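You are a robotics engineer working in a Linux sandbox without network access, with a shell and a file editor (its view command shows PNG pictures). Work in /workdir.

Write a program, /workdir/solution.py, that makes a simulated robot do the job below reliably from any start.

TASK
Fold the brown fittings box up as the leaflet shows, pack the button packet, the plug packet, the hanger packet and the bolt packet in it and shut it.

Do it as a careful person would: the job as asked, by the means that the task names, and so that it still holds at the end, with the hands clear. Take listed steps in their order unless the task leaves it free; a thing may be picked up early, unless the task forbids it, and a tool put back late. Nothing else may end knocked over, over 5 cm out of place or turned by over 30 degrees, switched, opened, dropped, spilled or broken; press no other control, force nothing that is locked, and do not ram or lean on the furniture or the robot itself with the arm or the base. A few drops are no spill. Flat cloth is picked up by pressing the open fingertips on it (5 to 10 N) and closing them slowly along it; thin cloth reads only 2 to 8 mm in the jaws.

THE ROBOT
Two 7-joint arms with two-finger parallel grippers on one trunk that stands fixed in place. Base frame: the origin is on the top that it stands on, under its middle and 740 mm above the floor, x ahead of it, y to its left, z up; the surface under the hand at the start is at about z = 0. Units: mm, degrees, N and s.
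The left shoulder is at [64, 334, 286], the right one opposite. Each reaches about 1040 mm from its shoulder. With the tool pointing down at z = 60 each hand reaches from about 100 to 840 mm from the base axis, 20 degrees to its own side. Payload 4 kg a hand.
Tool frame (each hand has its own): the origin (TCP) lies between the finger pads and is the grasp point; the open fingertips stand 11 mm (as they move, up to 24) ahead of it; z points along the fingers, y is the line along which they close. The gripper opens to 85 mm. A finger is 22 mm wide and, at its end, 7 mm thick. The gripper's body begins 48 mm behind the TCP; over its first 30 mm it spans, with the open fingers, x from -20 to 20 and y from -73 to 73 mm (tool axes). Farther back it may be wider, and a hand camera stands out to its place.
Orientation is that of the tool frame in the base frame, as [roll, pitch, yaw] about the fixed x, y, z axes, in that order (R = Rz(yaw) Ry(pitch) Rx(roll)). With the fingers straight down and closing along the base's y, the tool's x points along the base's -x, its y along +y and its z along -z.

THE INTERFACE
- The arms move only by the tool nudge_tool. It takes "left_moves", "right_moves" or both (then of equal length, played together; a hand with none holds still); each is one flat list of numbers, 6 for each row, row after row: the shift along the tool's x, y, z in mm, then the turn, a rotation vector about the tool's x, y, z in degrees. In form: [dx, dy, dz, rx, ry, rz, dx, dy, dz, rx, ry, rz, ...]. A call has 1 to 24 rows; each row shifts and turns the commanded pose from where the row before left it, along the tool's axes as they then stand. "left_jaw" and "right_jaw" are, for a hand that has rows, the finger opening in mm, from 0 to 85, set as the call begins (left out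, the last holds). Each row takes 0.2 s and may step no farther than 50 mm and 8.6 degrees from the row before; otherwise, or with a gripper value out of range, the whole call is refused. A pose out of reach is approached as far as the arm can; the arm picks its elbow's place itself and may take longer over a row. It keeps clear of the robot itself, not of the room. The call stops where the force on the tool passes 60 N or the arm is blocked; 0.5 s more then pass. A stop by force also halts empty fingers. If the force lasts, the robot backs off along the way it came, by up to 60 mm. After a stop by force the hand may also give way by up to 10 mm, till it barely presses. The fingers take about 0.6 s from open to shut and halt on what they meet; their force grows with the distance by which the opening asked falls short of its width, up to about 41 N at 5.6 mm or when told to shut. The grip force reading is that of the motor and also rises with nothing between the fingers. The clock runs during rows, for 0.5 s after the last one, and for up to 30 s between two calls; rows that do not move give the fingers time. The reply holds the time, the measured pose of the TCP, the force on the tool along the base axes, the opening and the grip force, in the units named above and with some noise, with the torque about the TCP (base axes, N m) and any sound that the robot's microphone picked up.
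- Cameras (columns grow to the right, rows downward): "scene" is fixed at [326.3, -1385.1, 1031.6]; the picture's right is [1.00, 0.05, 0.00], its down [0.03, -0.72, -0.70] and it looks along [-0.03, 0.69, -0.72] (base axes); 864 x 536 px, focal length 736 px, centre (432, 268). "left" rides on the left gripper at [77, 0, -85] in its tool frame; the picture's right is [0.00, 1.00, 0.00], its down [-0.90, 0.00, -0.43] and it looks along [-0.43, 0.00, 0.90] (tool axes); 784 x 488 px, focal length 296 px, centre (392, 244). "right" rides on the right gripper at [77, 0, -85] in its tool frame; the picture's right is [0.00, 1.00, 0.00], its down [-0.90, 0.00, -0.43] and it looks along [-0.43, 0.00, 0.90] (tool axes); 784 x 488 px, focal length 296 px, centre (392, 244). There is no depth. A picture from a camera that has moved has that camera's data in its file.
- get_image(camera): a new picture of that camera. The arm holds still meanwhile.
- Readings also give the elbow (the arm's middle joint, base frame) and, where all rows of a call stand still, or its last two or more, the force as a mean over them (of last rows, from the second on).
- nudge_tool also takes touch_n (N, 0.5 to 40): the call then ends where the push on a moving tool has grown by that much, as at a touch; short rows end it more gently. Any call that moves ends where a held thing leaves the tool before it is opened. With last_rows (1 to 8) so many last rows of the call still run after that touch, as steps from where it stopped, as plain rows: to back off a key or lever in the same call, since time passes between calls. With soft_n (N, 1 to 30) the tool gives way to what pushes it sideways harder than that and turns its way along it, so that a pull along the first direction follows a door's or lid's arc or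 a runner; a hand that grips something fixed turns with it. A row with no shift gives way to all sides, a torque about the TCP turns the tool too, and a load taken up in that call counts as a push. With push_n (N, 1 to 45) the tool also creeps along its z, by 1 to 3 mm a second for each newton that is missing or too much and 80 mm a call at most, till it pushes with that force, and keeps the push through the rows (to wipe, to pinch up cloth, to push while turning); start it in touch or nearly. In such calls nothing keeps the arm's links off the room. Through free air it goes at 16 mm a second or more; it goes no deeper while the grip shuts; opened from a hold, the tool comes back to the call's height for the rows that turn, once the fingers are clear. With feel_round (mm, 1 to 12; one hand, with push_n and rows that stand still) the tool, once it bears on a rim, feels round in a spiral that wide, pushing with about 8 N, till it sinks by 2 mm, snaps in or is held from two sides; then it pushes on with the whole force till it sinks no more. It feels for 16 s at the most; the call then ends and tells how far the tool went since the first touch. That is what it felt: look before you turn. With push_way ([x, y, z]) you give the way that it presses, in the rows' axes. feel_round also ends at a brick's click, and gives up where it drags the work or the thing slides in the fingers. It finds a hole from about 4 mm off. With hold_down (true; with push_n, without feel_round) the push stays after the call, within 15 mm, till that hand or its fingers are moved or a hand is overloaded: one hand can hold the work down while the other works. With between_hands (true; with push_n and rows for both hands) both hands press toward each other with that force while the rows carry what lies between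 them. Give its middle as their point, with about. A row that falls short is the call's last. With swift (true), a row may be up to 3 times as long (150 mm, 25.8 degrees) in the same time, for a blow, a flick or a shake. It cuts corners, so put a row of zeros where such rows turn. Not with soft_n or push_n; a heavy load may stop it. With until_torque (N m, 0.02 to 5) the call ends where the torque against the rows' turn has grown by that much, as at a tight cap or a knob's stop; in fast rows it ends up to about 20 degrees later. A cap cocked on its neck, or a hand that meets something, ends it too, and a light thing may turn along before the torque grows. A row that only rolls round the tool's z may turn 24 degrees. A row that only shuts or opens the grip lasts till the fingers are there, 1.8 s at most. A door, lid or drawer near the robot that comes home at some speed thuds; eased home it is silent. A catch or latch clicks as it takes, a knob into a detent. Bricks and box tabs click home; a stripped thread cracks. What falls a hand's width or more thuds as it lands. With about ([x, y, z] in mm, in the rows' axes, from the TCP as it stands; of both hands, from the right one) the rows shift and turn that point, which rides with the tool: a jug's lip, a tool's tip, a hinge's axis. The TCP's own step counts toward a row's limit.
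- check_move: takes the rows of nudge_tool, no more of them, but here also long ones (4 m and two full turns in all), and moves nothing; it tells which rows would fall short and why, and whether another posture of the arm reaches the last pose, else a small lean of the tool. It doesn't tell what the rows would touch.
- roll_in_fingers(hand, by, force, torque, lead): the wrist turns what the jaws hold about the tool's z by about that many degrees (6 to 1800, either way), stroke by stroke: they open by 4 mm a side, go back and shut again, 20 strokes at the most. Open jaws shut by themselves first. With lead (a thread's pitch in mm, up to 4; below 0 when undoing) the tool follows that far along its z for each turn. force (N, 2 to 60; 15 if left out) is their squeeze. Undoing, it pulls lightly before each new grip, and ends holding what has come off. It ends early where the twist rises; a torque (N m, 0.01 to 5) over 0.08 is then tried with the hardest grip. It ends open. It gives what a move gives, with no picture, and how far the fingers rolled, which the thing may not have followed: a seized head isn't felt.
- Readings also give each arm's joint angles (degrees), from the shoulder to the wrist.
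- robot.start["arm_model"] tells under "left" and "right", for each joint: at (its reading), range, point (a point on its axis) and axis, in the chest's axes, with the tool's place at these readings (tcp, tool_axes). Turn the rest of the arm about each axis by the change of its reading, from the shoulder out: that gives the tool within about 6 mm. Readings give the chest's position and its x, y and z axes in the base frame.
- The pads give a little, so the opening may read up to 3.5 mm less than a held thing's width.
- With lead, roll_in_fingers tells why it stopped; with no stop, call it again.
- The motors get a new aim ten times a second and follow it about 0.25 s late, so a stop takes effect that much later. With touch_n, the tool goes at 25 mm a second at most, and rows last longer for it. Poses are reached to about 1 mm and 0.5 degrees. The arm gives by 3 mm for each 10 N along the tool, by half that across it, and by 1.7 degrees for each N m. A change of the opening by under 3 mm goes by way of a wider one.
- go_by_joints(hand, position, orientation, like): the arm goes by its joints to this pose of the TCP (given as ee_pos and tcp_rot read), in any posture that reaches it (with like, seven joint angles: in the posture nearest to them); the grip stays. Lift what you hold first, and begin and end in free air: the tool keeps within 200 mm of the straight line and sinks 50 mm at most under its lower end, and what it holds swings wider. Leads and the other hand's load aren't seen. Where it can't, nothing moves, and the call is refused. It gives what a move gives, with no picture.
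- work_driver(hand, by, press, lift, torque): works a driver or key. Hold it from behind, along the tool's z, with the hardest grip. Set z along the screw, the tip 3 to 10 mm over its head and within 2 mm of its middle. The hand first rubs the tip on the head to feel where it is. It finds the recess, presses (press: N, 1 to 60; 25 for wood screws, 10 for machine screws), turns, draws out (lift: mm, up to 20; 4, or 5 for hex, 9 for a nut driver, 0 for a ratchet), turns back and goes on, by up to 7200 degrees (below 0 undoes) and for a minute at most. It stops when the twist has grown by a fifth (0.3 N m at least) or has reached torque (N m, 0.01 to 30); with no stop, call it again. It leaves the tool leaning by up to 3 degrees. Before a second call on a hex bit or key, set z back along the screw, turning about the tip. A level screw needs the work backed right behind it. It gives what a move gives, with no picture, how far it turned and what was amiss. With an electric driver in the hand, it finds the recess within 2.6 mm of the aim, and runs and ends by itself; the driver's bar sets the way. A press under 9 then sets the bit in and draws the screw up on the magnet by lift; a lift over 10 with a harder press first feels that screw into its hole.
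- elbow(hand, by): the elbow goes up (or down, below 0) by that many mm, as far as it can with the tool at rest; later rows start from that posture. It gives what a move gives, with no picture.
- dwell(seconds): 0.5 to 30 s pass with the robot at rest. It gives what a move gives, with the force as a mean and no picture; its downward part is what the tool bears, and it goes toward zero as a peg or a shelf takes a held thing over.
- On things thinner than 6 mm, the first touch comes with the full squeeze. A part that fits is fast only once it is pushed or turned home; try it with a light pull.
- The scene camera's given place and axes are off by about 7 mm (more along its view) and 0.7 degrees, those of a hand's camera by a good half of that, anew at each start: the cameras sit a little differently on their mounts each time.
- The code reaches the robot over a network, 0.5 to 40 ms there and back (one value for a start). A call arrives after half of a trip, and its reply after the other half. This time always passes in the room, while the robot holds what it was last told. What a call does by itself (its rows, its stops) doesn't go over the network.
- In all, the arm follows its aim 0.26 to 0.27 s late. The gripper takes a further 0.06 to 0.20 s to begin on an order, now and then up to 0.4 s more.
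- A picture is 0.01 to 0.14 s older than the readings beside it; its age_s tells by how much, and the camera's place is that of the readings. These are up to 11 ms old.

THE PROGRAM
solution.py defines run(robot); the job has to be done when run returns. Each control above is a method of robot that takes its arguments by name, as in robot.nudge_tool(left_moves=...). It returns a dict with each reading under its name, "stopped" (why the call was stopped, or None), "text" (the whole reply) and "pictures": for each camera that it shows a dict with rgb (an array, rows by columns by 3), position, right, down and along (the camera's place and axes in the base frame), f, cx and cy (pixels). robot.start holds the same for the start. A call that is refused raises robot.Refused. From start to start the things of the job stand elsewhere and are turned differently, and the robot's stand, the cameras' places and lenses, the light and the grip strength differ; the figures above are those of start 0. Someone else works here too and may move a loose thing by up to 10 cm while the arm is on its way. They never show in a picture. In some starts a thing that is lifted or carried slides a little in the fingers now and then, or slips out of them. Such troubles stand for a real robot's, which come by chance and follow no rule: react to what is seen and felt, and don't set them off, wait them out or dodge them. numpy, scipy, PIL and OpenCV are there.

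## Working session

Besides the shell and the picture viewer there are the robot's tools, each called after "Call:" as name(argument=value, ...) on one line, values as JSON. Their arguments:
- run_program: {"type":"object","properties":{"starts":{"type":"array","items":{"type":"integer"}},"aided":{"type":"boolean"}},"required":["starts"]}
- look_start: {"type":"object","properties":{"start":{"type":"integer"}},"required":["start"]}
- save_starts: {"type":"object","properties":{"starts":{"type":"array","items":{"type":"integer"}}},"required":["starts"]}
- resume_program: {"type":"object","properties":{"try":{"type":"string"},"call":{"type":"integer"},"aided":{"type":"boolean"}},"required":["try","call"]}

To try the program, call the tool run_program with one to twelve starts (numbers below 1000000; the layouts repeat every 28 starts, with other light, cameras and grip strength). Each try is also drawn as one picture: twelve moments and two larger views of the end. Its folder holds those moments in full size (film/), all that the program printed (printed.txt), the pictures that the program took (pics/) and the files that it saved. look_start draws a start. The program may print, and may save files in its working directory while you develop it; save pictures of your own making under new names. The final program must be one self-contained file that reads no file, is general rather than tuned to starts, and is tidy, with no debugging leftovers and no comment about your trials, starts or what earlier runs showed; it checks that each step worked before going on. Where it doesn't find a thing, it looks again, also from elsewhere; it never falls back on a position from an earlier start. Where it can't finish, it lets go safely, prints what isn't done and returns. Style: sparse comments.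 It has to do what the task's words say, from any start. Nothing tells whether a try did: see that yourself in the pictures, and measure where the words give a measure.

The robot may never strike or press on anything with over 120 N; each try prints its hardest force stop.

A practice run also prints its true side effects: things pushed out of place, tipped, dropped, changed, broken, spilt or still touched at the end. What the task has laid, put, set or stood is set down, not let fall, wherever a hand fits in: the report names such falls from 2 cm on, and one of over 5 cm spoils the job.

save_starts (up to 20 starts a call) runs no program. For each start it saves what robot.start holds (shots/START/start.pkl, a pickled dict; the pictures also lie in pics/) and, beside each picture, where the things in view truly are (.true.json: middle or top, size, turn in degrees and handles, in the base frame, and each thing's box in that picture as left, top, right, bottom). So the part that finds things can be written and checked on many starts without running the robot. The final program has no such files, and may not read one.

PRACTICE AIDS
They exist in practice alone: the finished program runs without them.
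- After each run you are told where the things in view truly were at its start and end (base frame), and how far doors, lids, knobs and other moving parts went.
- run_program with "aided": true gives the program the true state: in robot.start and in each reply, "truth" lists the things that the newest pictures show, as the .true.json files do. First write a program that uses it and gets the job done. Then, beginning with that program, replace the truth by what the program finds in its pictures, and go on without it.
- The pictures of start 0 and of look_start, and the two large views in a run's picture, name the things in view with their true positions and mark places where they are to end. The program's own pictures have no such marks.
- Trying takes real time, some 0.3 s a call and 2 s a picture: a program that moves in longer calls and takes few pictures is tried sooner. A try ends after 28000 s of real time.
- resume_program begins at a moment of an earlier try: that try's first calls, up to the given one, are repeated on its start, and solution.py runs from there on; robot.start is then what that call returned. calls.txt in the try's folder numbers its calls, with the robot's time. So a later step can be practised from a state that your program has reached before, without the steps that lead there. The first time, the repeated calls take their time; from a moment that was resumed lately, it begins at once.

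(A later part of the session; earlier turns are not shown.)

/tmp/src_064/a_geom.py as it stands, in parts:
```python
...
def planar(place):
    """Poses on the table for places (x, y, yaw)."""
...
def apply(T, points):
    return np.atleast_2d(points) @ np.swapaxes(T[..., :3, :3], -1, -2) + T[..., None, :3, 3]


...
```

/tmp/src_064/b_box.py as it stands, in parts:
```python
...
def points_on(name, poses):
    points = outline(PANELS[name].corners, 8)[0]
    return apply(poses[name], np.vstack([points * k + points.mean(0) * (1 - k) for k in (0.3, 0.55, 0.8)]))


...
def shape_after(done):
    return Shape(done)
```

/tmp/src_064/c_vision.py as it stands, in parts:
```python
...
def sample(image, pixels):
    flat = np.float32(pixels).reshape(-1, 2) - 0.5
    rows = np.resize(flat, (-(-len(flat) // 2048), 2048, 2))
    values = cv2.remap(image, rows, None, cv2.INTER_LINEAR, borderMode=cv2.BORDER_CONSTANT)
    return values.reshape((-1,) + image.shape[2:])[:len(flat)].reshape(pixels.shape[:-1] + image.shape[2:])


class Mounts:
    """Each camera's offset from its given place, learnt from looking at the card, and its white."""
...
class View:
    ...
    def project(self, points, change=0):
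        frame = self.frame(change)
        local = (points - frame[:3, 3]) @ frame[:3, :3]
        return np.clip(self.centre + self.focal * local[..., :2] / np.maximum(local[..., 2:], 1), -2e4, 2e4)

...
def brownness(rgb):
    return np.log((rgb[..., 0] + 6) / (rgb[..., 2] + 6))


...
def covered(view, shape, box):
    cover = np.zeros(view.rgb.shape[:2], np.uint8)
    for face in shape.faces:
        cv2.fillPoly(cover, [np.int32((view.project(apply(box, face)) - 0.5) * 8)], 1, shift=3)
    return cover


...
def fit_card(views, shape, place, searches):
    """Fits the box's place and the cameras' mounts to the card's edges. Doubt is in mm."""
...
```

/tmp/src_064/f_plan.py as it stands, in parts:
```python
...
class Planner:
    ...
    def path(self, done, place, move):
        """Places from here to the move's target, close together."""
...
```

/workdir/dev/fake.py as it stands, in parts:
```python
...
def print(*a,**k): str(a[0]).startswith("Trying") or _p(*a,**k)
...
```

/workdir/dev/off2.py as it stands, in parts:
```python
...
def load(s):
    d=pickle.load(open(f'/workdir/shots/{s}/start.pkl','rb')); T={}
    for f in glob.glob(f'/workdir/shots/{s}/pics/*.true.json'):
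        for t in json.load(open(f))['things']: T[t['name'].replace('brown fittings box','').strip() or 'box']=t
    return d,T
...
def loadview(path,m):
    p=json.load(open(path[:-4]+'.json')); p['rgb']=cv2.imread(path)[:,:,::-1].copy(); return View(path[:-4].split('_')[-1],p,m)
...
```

```bash
cd /workdir && cat dev/off2.py | head -30; sed -n '/^class Mounts/,/^def sample/p' src/c_vision.py; ls runs/067_start44/pics | head -8; cat runs/067_start44/pics/$(ls runs/067_start44/pics | grep json | sed -n 12p) | head -c 600
```

```text
import glob,json,pickle,time,sys
for _f in sorted(glob.glob('/workdir/src/[a-y]_*.py')): exec(compile(open(_f).read(),_f,'exec'))
np.set_printoptions(precision=1,suppress=True,linewidth=200)
def load(s):
    d=pickle.load(open(f'/workdir/shots/{s}/start.pkl','rb')); T={}
    for f in glob.glob(f'/workdir/shots/{s}/pics/*.true.json'):
        for t in json.load(open(f))['things']: T[t['name'].replace('brown fittings box','').strip() or 'box']=t
    return d,T
def tp(t): return vec(*t['centre'][:2],t['yaw'])
def loadview(path,m):
    p=json.load(open(path[:-4]+'.json')); p['rgb']=cv2.imread(path)[:,:,::-1].copy(); return View(path[:-4].split('_')[-1],p,m)
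def survey(s):
    m=Mounts(); return [loadview(f,m) for f in sorted(glob.glob(f'/workdir/runs/05[13]_start{s}/pics/*.png'))[3:-1]]
S12=[0,1,2,3,9,10,12,16,20,22,23,27]
def note(*a,**k): pass
class Mounts:
    """Each camera's offset from its given place, learnt from looking at the card, and its white."""

    def __init__(self):
        self.offsets = np.zeros((3, 6))
        spread = np.repeat([4, 0.4, 4, 0.4, 10, 0.7], 3)
        self.certainty = np.diag(spread ** -2.0)
        self.white = {camera: np.ones(3) for camera in CAMERAS}


class View:
    def __init__(self, camera, picture, mounts):
        self.camera, self.mounts, self.rgb = camera, mounts, np.float32(picture["rgb"])
        axes = np.column_stack([picture[key] for key in ("right", "down", "along")])
        self.given = pose(picture["position"], Rotation.from_matrix(axes).as_matrix())
        self.focal, self.centre = picture["f"], vec(picture["cx"], picture["cy"])
        bright = cv2.blur(self.rgb.max(2), (5, 5))
        black = cv2.morphologyEx(np.uint8(bright < 0.27 * np.percentile(bright, 90)), cv2.MORPH_OPEN, np.ones((9, 9)))
        self.lit = np.float32(cv2.erode(1 - black, np.ones((9, 9)), borderValue=0))

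    def frame(self, change=0):
        offset = self.mounts.offsets[CAMERAS.index(self.camera)] + change
        return stepped(self.given, offset[:3], offset[3:])

    def project(self, points, change=0):
        frame = self.frame(change)
        local = (points - frame[:3, 3]) @ frame[:3, :3]
        return np.clip(self.centre + self.focal * local[..., :2] / np.maximum(local[..., 2:], 1), -2e4, 2e4)

    def scale(self, points):
        """Pixels per mm."""
        return self.focal / np.maximum((points - self.given[:3, 3]) @ self.given[:3, 2], 20)

    def on_plane(self, pixel, z):
        frame = self.frame()
        ray = frame[:3, :3] @ vec(*(pixel - self.centre), self.focal)
        return frame[:3, 3] + ray * (z - frame[2, 3]) / min(ray[2], -1)

    def hsv(self):
        return cv2.cvtColor(cv2.GaussianBlur(np.float32(self.rgb / self.mounts.white[self.camera]), (0, 0), 0.7),
                            cv2.COLOR_RGB2HSV)


def brownness(rgb):
    return np.log((rgb[..., 0] + 6) / (rgb[..., 2] + 6))


def paleness(rgb):
    return 0.5 * np.log(rgb[..., 2] + 6) - brownness(rgb)


def match_outline(views, feature, points, normals, yaws, allowed=None):
    """The place where an outline on the table best agrees with the edges that all views show there."""
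    cell = 7
    ground = np.stack(np.meshgrid(np.arange(-700, 1200, cell), np.arange(-1200, 1200, cell), 0.0, indexing="ij"), -1)
    ground = ground[:, :, 0]
    slope, weight = np.zeros((2,) + ground.shape[:2], np.float32), 0.7
    for view in views:
        pixels = view.project(ground)
        seen = cv2.erode(np.uint8(sample(view.lit, pixels) > 0.99), np.ones((3, 3)))
        gradient = np.array(np.gradient(sample(cv2.GaussianBlur(feature(view.rgb), (0, 0), 1.2), pixels)))
        slope += seen * gradient / np.maximum(norm(gradient, axis=0), 0.15)
        weight = weight + seen
    slope = [cv2.GaussianBlur(np.float32(part / weight), (0, 0), 0.9) for part in slope]
    mask = 1 if allowed is None else allowed(ground)
    half, best = int(norm(points, axis=1).max() / cell) + 2, (0, None)
    for yaw in yaws:
        index = tuple(np.round(apply(turn(Z, yaw), points)[:, :2] / cell).astype(int).T + half)
        score = 0
        for part, inward in zip(slope, -apply(turn(Z, yaw), normals).T):
            kernel = np.zeros((2 * half + 1,) * 2, np.float32)
            np.add.at(kernel, index, inward / len(points))
            score = score + cv2.filter2D(part, -1, kernel, borderType=cv2.BORDER_CONSTANT) * mask
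        peak = np.unravel_index(score.argmax(), score.shape)
        if score[peak] > best[0]:
            best = score[peak], vec(*ground[peak][:2], yaw)
    return best


def find_table(views):
    half = vec(*TABLE_SIZE) / 2
    points, normals = outline(rectangle(-half[0], half[0], -half[1], half[1]), 10)
    return match_outline(views, paleness, points, normals, np.arange(0, 180, 1.0),
                         lambda ground: norm(ground, axis=-1) < half[0])


def find_card(views, shape, room):
    return match_outline(views, brownness, *shape.flat_outline(), np.arange(-180, 180, 2.0),
                         lambda ground: room.on_table(ground) > 0)


def find_leaflet(views, table):
    """Place of the leaflet, which stands along a long edge of the table and faces the other one."""
    dark = np.array([[int(digit) for digit in row] for row in LEAFLET_PRINT.split()], float)
    dark = (dark - dark.mean()).ravel()
    across, up = (part.ravel() for part in np.meshgrid(np.linspace(-199.5, 199.5, 20), np.linspace(287, 14, 14)))
    board = np.column_stack([across, up * sin(30) - 96, up * cos(30)])

    def best_of(places, smooth):
        total = np.zeros(len(places))
        points = apply(planar(places), board)
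        for view in views:
            eye = apply(inv(planar(places)), view.given[:3, 3])[:, 0] - board.mean(0)
            facing = np.flatnonzero(unit(eye) @ vec(0, -cos(30), sin(30)) > 0.25)
            if len(facing) == 0:
                continue
            blur = np.clip(smooth * np.median(view.focal / norm(eye[facing], axis=1)), 1, 14)
            shade = -np.log(view.rgb[..., 2] + 15)
            shade = cv2.GaussianBlur(shade, (0, 0), blur) - cv2.blur(shade, (int(blur * 60 / smooth),) * 2)
            pixels = view.project(points[facing])
            values = sample(np.clip(shade, -0.5, 0.5) * view.lit, pixels)
            total[facing] += np.maximum(values @ dark / norm(dark) / (norm(values, axis=1) + 0.3), 0) ** 2
        return total.max(), places[total.argmax()]

    found = []
    for flip in (0, 180):
        T = planar(table + (0, 0, flip))
        coarse = [best_of(np.array([place_of(T @ planar(place)) for place in
                                    product(range(x, x + 240, 16), range(-20, 300, 16), range(-24, 25, 6))]), 11)
                  for x in range(-480, 480, 240)]
        place = max(coarse, key=lambda match: match[0])[1]
        around = np.array(list(product(range(-16, 17, 4), range(-16, 17, 4), range(-6, 7))))
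        found.append(best_of(place + around, 7) + (place_of(T),))
    return max(found, key=lambda match: match[0])


def covered(view, shape, box):
    cover = np.zeros(view.rgb.shape[:2], np.uint8)
    for face in shape.faces:
        cv2.fillPoly(cover, [np.int32((view.project(apply(box, face)) - 0.5) * 8)], 1, shift=3)
    return cover


def shows_card(views, points, shape, box):
    """Whether card is seen at these points of the box frame, where the shape has none."""
    brown = []
    for view in views:
        pixels = view.project(apply(box, points))
        cover = cv2.dilate(covered(view, shape, box), np.ones((5, 5)))
        pixels = pixels[(sample(cover, pixels) == 0) & (sample(view.lit, pixels) > 0.99)]
        if len(pixels) > 0.15 * len(points):
            brown.append(np.mean(brownness(sample(view.rgb, pixels) / view.mounts.white[view.camera]) > 0.3))
    return min(brown, default=0) > 0.7


def silhouette(view, shape, box):
    """Card edge points that the view shows against the background, with outward picture directions."""
    cover = covered(view, shape, box)
    both = apply(box, shape.edges)
    pixels = view.project(both)
    out, along = (view.project(both[:, 0] + shape.directions[:, k] @ box[:3, :3].T) - pixels[:, 0] for k in (0, 1))
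    normals = unit(along[:, ::-1] * (1, -1))
    normals *= np.sign(dot(normals, out))[:, None]
    outer = (np.arange(len(both)), dot(pixels, normals[:, None]).argmax(1))
    points, pixels = both[outer], pixels[outer]
    reach = np.maximum(9 * view.scale(points), 5)[:, None] * vec(0, 0.5, 1) + 2
    beyond = pixels[:, None] + normals[:, None] * reach[..., None]
    keep = (sample(cover, beyond).max(1) == 0) & (sample(view.lit, pixels) > 0.99)
    return points[keep], normals[keep]


def measure_edges(view, points, normals, search):
    """Pixels where brown card ends, up to search mm from the given points, and which of them were found."""
    pixels, reach = view.project(points), np.clip(search * view.scale(points), 2.5, 40)
    steps = np.arange(-int(reach.max()) - 7, int(reach.max()) + 8)
    lines = pixels[:, None] + normals[:, None] * steps[:, None]
    sideways = normals[:, None, ::-1] * (1, -1)
    rgb = sum(sample(view.rgb, lines + sideways * k) for k in (-2, -1, 0, 1, 2)) / 5
    brown = brownness(rgb)
    fall = -ndimage.gaussian_filter1d(brown, 1.3, order=1)
    usable = (ndimage.minimum_filter1d(sample(view.lit, lines), 7) > 0.99) & (np.abs(steps) <= reach[:, None])
    usable &= fall >= ndimage.maximum_filter1d(fall, 3)
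    usable &= np.roll(rgb[..., 2], -4, 1) > 0.9 * np.roll(rgb[..., 2], 4, 1)
    usable &= np.roll(brown, 3, 1) - np.roll(brown, -4, 1) > 0.22
    score = usable * fall * (1 - 0.4 * np.abs(steps) / reach[:, None])
    rows, peak = np.arange(len(points)), np.clip(score.argmax(1), 1, len(steps) - 2)
    before, at, after = (fall[rows, peak + k] for k in (-1, 0, 1))
    offset = steps[peak] + np.clip(0.5 * (after - before) / np.maximum(2 * at - before - after, 1e-6), -1, 1)
    return pixels + normals * (offset[:, None] + 0.2), score.max(1) > 0.03


Fit = namedtuple("Fit", "place doubt share offsets certainty")


def fit_card(views, shape, place, searches):
    """Fits the box's place and the cameras' mounts to the card's edges. Doubt is in mm."""
    mounts, place = views[0].mounts, vec(*place)
    known = mounts.offsets.copy()
    prior = np.diag([1e-3] * 3 + [0] * 18)
    prior[3:, 3:] = mounts.certainty
    for search in searches:
        rows, errors, widths, expected = [np.zeros((0, 21))], [np.zeros(0)], [np.zeros(0)], 0
        for view in views:
            points, normals = silhouette(view, shape, planar(place))
            if len(points) == 0:
                continue
            pixels, found = measure_edges(view, points, normals, search)
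            expected += len(points)
            points, normals, here = points[found], normals[found], view.project(points[found])
            row, first = np.zeros((len(points), 21)), 3 + 6 * CAMERAS.index(view.camera)
            for k, step in enumerate(np.eye(3) * 0.1):
                moved = apply(planar(place + step) @ inv(planar(place)), points)
                row[:, k] = dot(view.project(moved) - here, normals) / 0.1
            for k, step in enumerate(np.eye(6) * 0.1):
                row[:, first + k] = dot(view.project(points, step) - here, normals) / 0.1
            noise = np.hypot(1.0, 1.5 * view.scale(points))
            rows.append(row / noise[:, None])
            errors.append(dot(pixels[found] - here, normals) / noise)
            widths.append(np.maximum(search * view.scale(points), 2.5) / noise)
        rows, errors, widths = (np.concatenate(part) for part in (rows, errors, widths))
        pull, change = prior @ np.r_[0, 0, 0, (known - mounts.offsets).ravel()], np.zeros(21)
        for narrow in (1, 0.6, 0.4, 0.3, 0.2, 0.2):
            weights = (1 + ((errors - rows @ change) / np.maximum(narrow * widths, 1)) ** 2) ** -2
            normal = rows.T @ (rows * weights[:, None]) + prior
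            change = np.linalg.solve(normal, rows.T @ (errors * weights) + pull)
        place += change[:3]
        mounts.offsets = mounts.offsets + change[3:].reshape(3, 6)
    spread = inv(normal)
    doubt = np.sqrt(spread[0, 0] + spread[1, 1] + 10 * spread[2, 2])
    offsets, mounts.offsets = mounts.offsets, known
    return Fit(place, doubt, weights.sum() / max(expected, 1), offsets, inv(spread[3:, 3:]))


Sighting = namedtuple("Sighting", "error place size")


def block(size, floor):
    return np.array(list(product((-0.5, 0.5), (-0.5, 0.5), (0, 1)))) * size + Z * floor


def find_packet(view, name, room, floor=0):
    """Best fit of the packet, lying or on an edge, to a patch of its colour. The error is in mm."""
    (length, width, height), (low, high) = PACKETS[name]
    hue, saturation, value = np.moveaxis(view.hsv(), 2, 0)
    strong = 0.55 if low < 60 else 0.3
    tinted = (hue > low) & (hue < high) & (saturation * value > 14)
    weak = cv2.morphologyEx(np.uint8(tinted & (saturation > 0.65 * strong)), cv2.MORPH_CLOSE, np.ones((5, 5)))
    labels = ndimage.label(weak, np.ones((3, 3)))[0]
    counts = np.bincount(labels[tinted & (saturation > strong)], minlength=1)
    patches = [np.argwhere(labels == k)[:, ::-1] + 0.5 for k in np.argsort(-counts)[:6] if k and counts[k] > 12]
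    spots = [view.on_plane(patch.mean(0), floor + height * 0.8) for patch in patches]
    ways = np.column_stack([cos(np.arange(0, 360, 15)), sin(np.arange(0, 360, 15))])
    best = Sighting(np.inf, None, None)
    for spot in spots:
        if room.on_table(spot) < -15:
            continue
        patch = np.vstack([other for other, near in zip(patches, spots) if norm(near - spot) < 45])
        extent, scale = (patch @ ways.T).max(0) + 0.4, view.scale(spot)
        slide = ways @ (view.project(spot + vec(X, Y)) - view.project(spot)).T
        for size, handicap in (((length, width, height), 0), ((length, height, width), 1.0)):
            places = np.column_stack([np.tile(spot[:2], (120, 1)), np.arange(0, 180, 1.5)])
            for _ in range(3):
                misfit = extent - (view.project(apply(planar(places), block(size, floor))) @ ways.T).max(1)
                places[:, :2] += misfit @ np.linalg.pinv(slide).T
            errors = (np.sqrt((misfit ** 2).mean(1)) + 0.5) / scale + handicap
            if errors.min() < best.error:
                best = Sighting(errors.min(), places[errors.argmin()], size)
    return best


def table_white(views, room):
    """The table's colour in these views of one camera, scaled to a mean of one."""
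    spots = apply(planar(room.table), at_height(list(product(range(-620, 621, 20), range(-330, 331, 20))), 0))
    rgb = np.vstack([sample(view.rgb * view.lit[..., None], view.project(spots)) for view in views])
    rgb = rgb[rgb.min(1) > 40]
    if len(rgb) < 30:
        return np.ones(3)
    rgb = rgb[rgb[:, 2] >= np.percentile(rgb[:, 2], 45)]
    return np.median(rgb / rgb.mean(1, keepdims=True), 0)


000_left.json
000_left.png
000_right.json
000_right.png
000_scene.json
000_scene.png
006_left.json
006_left.png
{"position": [-505.2, -254.9, 1134.9], "right": [-0.1931, -0.9812, 0.0], "down": [-0.7817, 0.1538, -0.6044], "along": [0.5931, -0.1167, -0.7967], "f": 669.8, "cx": 432.0, "cy": 268.0, "age_s": 0.049}
```

```bash
cd /workdir && cat > dev/flat.py <<'E'
exec(open('/workdir/dev/off2.py').read())
import re,os
def br(view,points,shape,box):
    pixels = view.project(apply(box, points))
    cover = cv2.dilate(covered(view, shape, box), np.ones((5, 5)))
    pixels = pixels[(sample(cover, pixels) == 0) & (sample(view.lit, pixels) > 0.99)]
    return (len(pixels)/len(points), np.mean(brownness(sample(view.rgb, pixels) / view.mounts.white[view.camera]) > 0.3) if len(pixels) else -1)
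R={}
for d in sorted(sum((glob.glob(f'/workdir/runs/{r}_*') for r in sys.argv[1:]),[])):
    L=open(d+'/log.txt').read().splitlines(); pics=sorted(glob.glob(d+'/pics/*.png'),key=lambda f:int(os.path.basename(f).split('_')[0]))
    for i,l in enumerate(L):
        m=re.match(r'== \(?(side|wing|flap) ?(-?\d)?\)? call (\d+)',l)
        if not m: continue
        nxt=next((x for x in L[i+1:] if x.startswith(('==','FAILED','END'))),'')
        if not nxt.startswith('=='): continue
        name=(m[1],int(m[2])) if m[2] else m[1]; c=int(m[3]); st=pickle.load(open(f'{d}/state{c}.pkl','rb')); mo=Mounts(); mo.__dict__.update(st['mounts'])
        P=[f for f in pics if int(os.path.basename(f).split('_')[0])>c][:7]; V=[loadview(f,mo) for f in P[2:]]
        sh=shape_after(st['done']); place=fit_card(V[:3],sh,st['place'],(12,6)).place
        r=[br(v,points_on(name,sh.poses),shape_after(st['done']|{name}),planar(place)) for v in V]
        R.setdefault(m[1],[]).append(np.array(r))
for k,r in R.items():
    r=np.array(r); print(k,len(r))
    for j,n in enumerate(('work','hold','scene','work after','scene after')):
        ok=r[:,j,0]>.15; print('  ',n,'seen',ok.sum(),'brown',np.round(np.sort(r[ok,j,1])[[0,1,2,3,ok.sum()//2,-4,-3,-2,-1]]*100) if ok.sum()>4 else '')
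E
python3 dev/flat.py 067 064
```

```text
side 40
   work seen 13 brown [  0.  58.  96.  97. 100. 100. 100. 100. 100.]
   hold seen 19 brown [ 44.  63. 100. 100. 100. 100. 100. 100. 100.]
   scene seen 20 brown [ 97.  97. 100. 100. 100. 100. 100. 100. 100.]
   work after seen 14 brown [  0.   0.   0.   0. 100. 100. 100. 100. 100.]
   scene after seen 23 brown [  0.   0.   0.   0. 100. 100. 100. 100. 100.]
wing 35
   work seen 6 brown [  0.   0.   0.  53.  53.   0.  53. 100. 100.]
   hold seen 17 brown [  0.   0.   0.  61. 100. 100. 100. 100. 100.]
   scene seen 21 brown [  0.   0.   0.  52. 100. 100. 100. 100. 100.]
   work after seen 11 brown [  0.  62. 100. 100. 100. 100. 100. 100. 100.]
   scene after seen 18 brown [  0.  48.  52.  67. 100. 100. 100. 100. 100.]
flap 17
   work seen 5 brown [100. 100. 100. 100. 100. 100. 100. 100. 100.]
   hold seen 2 brown 
   scene seen 8 brown [ 88.  89. 100. 100. 100. 100. 100. 100. 100.]
   work after seen 6 brown [ 56.  57. 100. 100. 100. 100. 100. 100. 100.]
   scene after seen 8 brown [ 75.  88.  92.  99. 100. 100. 100. 100. 100.]
```

```bash
cd /workdir && ls runs/067_start28/pics/*.png | xargs -n1 basename | sed 's/.png//' | head -40 | tr '\n' ' '; grep -E "^(==|check_box)" runs/067_start28/log.txt | head -8 | cut -c1-100
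```

```text
000_left 000_right 000_scene 006_left 007_right 012_left 013_right 018_left 019_right 024_left 025_right 026_scene 031_right 052_right 053_scene 067_left 068_right 069_scene 087_left 088_scene 093_right 109_right 124_right 125_scene 140_left 141_scene 152_right 153_left 154_scene 170_right 171_scene 177_right 178_scene 189_left 190_right 191_scene 204_left 205_scene 209_left 210_scene == (side 1) call 34 t 100.5 cpu 43
check_box [0.8 0.0 0.1] doubt 0.65 share 0.70 pic12 ERR [-0.6 1.8 0.5]
check_box [-0.0 -0.9 -0.2] doubt 0.60 share 0.62 pic15 ERR [-1.3 1.3 0.4]
== (right [314 -416 84]) call 95 t 219.7 cpu 48
check_box [2.0 0.9 0.1] doubt 0.82 share 0.49 pic21 ERR [-0.6 1.8 0.5]
== (side -1) call 107 t 239.2 cpu 50
check_box [-0.0 0.5 0.1] doubt 0.77 share 0.63 pic23 ERR [0.8 2.7 0.6]
check_box [1.0 -0.9 -0.0] doubt 0.78 share 0.74 pic26 ERR [1.0 1.7 0.6]
```

```bash
cd /workdir && cat > /tmp/t2.py <<'E'
exec(open('/workdir/dev/off2.py').read())
d='/workdir/runs/067_start28'; st=pickle.load(open(d+'/state34.pkl','rb')); mo=Mounts(); mo.__dict__.update(st['mounts']); name=('side',1); I=[]
for n in ('067_left','068_right','069_scene','087_left','088_scene'):
    v=loadview(f'{d}/pics/{n}.png',mo); im=np.uint8(v.rgb[...,::-1]).copy(); box=planar(st['place'])
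    cover=cv2.dilate(covered(v,shape_after(st['done']|{name}),box),np.ones((5,5))); im[cover>0]=im[cover>0]//2+np.uint8([60,0,0])
    for p in v.project(apply(box,points_on(name,shape_after(st['done']).poses))): cv2.circle(im,tuple(np.int32(p).tolist()),2,(0,0,255),-1)
    I.append(cv2.resize(im,(500,310)))
I.append(I[0]*0); cv2.imwrite('/workdir/pics/v.png',np.vstack([np.hstack(I[:3]),np.hstack(I[3:])]))
E
python3 /tmp/t2.py
```

```text
(no output)
```

View /workdir/pics/v.png

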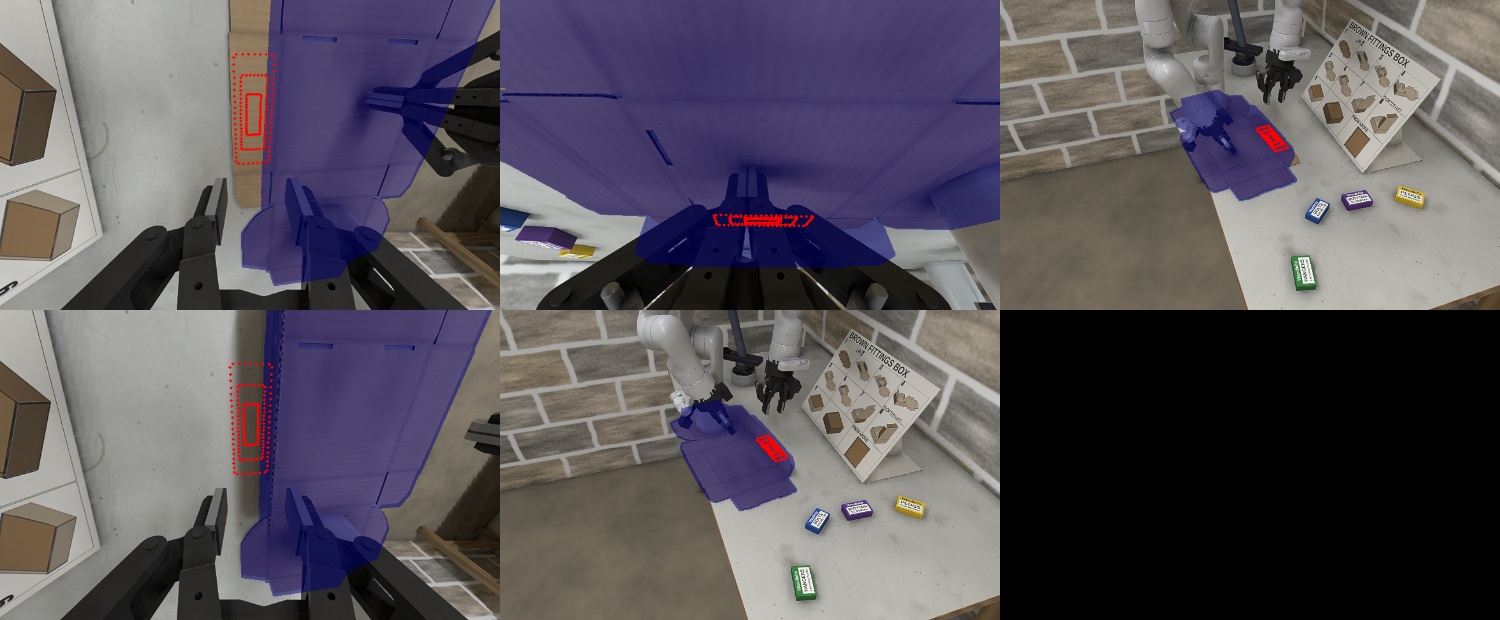

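```bash
cd /workdir && sed -i "s/^        R.setdefault(m\[1\]/        if os.environ.get('V'): print(d[-8:],name,[f[-13:-4] for f in P[2:]],place-st['place'],np.round(np.array(r)*100).ravel())\n        R.setdefault(m[1]/; s/{r}_\*/{r}*/" dev/flat.py; V=1 python3 dev/flat.py 067_start28 | head -5
```

```text
_start28 ('side', 1) ['/067_left', '068_right', '069_scene', '/087_left', '088_scene'] [ 0.7 -0.8 -0.1] [  74.  100.    0. -100.    0. -100.   73.    0.    0. -100.]
_start28 ('side', -1) ['125_scene', '/140_left', '141_scene', '152_right', '/153_left'] [0.  0.5 0.1] [  88.   99.    0. -100.   88.  100.   72.  100.    0. -100.]
_start28 flap ['399_right', '400_scene', '/410_left', '411_right', '412_scene'] [1.8 0.4 0. ] [   0. -100.    0. -100.   45.  100.    0. -100.    0. -100.]
_start28 ('wing', 1) ['/427_left', '428_scene', '432_right', '433_scene', '/455_left'] [ 1.7  6.4 -1.2] [   0. -100.   85.    0.   17.    0.   85.    0.    0. -100.]
_start28 ('wing', -1) ['466_right', '/467_left', '468_scene', '483_right', '484_scene'] [-0.   0.2  0. ] [   0. -100.   86.  100.    8.  100.    0. -100.    8.  100.]
```

```bash
cd /workdir && python3 - <<'E'
s=open('dev/flat.py').read()
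s=s.replace("P=[f for f in pics if int(os.path.basename(f).split('_')[0])>c][:7];","n=int(re.search(r'pic(\\d+)',next(x for x in L[i+1:] if x.startswith('check_box')))[1]); P=pics[3:][n-2:n+5];")
open('dev/flat.py','w').write(s)
E
python3 dev/flat.py 067 064
```

```text
side 40
   work seen 40 brown [100. 100. 100. 100. 100. 100. 100. 100. 100.]
   hold seen 0 brown 
   scene seen 18 brown [ 10.  88.  98.  99. 100. 100. 100. 100. 100.]
   work after seen 37 brown [0. 0. 0. 0. 0. 0. 0. 0. 0.]
   scene after seen 18 brown [ 0.  0.  0.  0.  0.  0.  0.  0. 13.]
wing 35
   work seen 35 brown [100. 100. 100. 100. 100. 100. 100. 100. 100.]
   hold seen 0 brown 
   scene seen 19 brown [  0.  14.  48.  70. 100. 100. 100. 100. 100.]
   work after seen 34 brown [0. 0. 0. 0. 0. 0. 0. 0. 1.]
   scene after seen 19 brown [0. 0. 0. 0. 0. 0. 0. 0. 0.]
flap 17
   work seen 17 brown [100. 100. 100. 100. 100. 100. 100. 100. 100.]
   hold seen 0 brown 
   scene seen 7 brown [  0.   0.  89.  91.  91.  91.  99. 100. 100.]
   work after seen 17 brown [0. 0. 0. 0. 0. 0. 0. 0. 0.]
   scene after seen 7 brown [0. 0. 0. 0. 0. 0. 0. 0. 0.]
```

```bash
cd /workdir && python3 - <<'E'
s=open('dev/flat.py').read()
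s=s.replace("(side|wing|flap) ?(-?\\d)?","(ear) ?(-?\\d -?\\d)?").replace("(m[1],int(m[2]))","(m[1],*map(int,m[2].split()))")
open('/tmp/flat2.py','w').write(s)
E
python3 /tmp/flat2.py 067 064
```

```text
ear 77
   work seen 30 brown [ 97.  97.  98.  99. 100. 100. 100. 100. 100.]
   hold seen 0 brown 
   scene seen 27 brown [  0.   0.  82.  94. 100. 100. 100. 100. 100.]
   work after seen 30 brown [ 0.  0.  0.  0.  0.  0.  0.  0. 31.]
   scene after seen 27 brown [0. 0. 0. 0. 0. 0. 0. 0. 0.]
```

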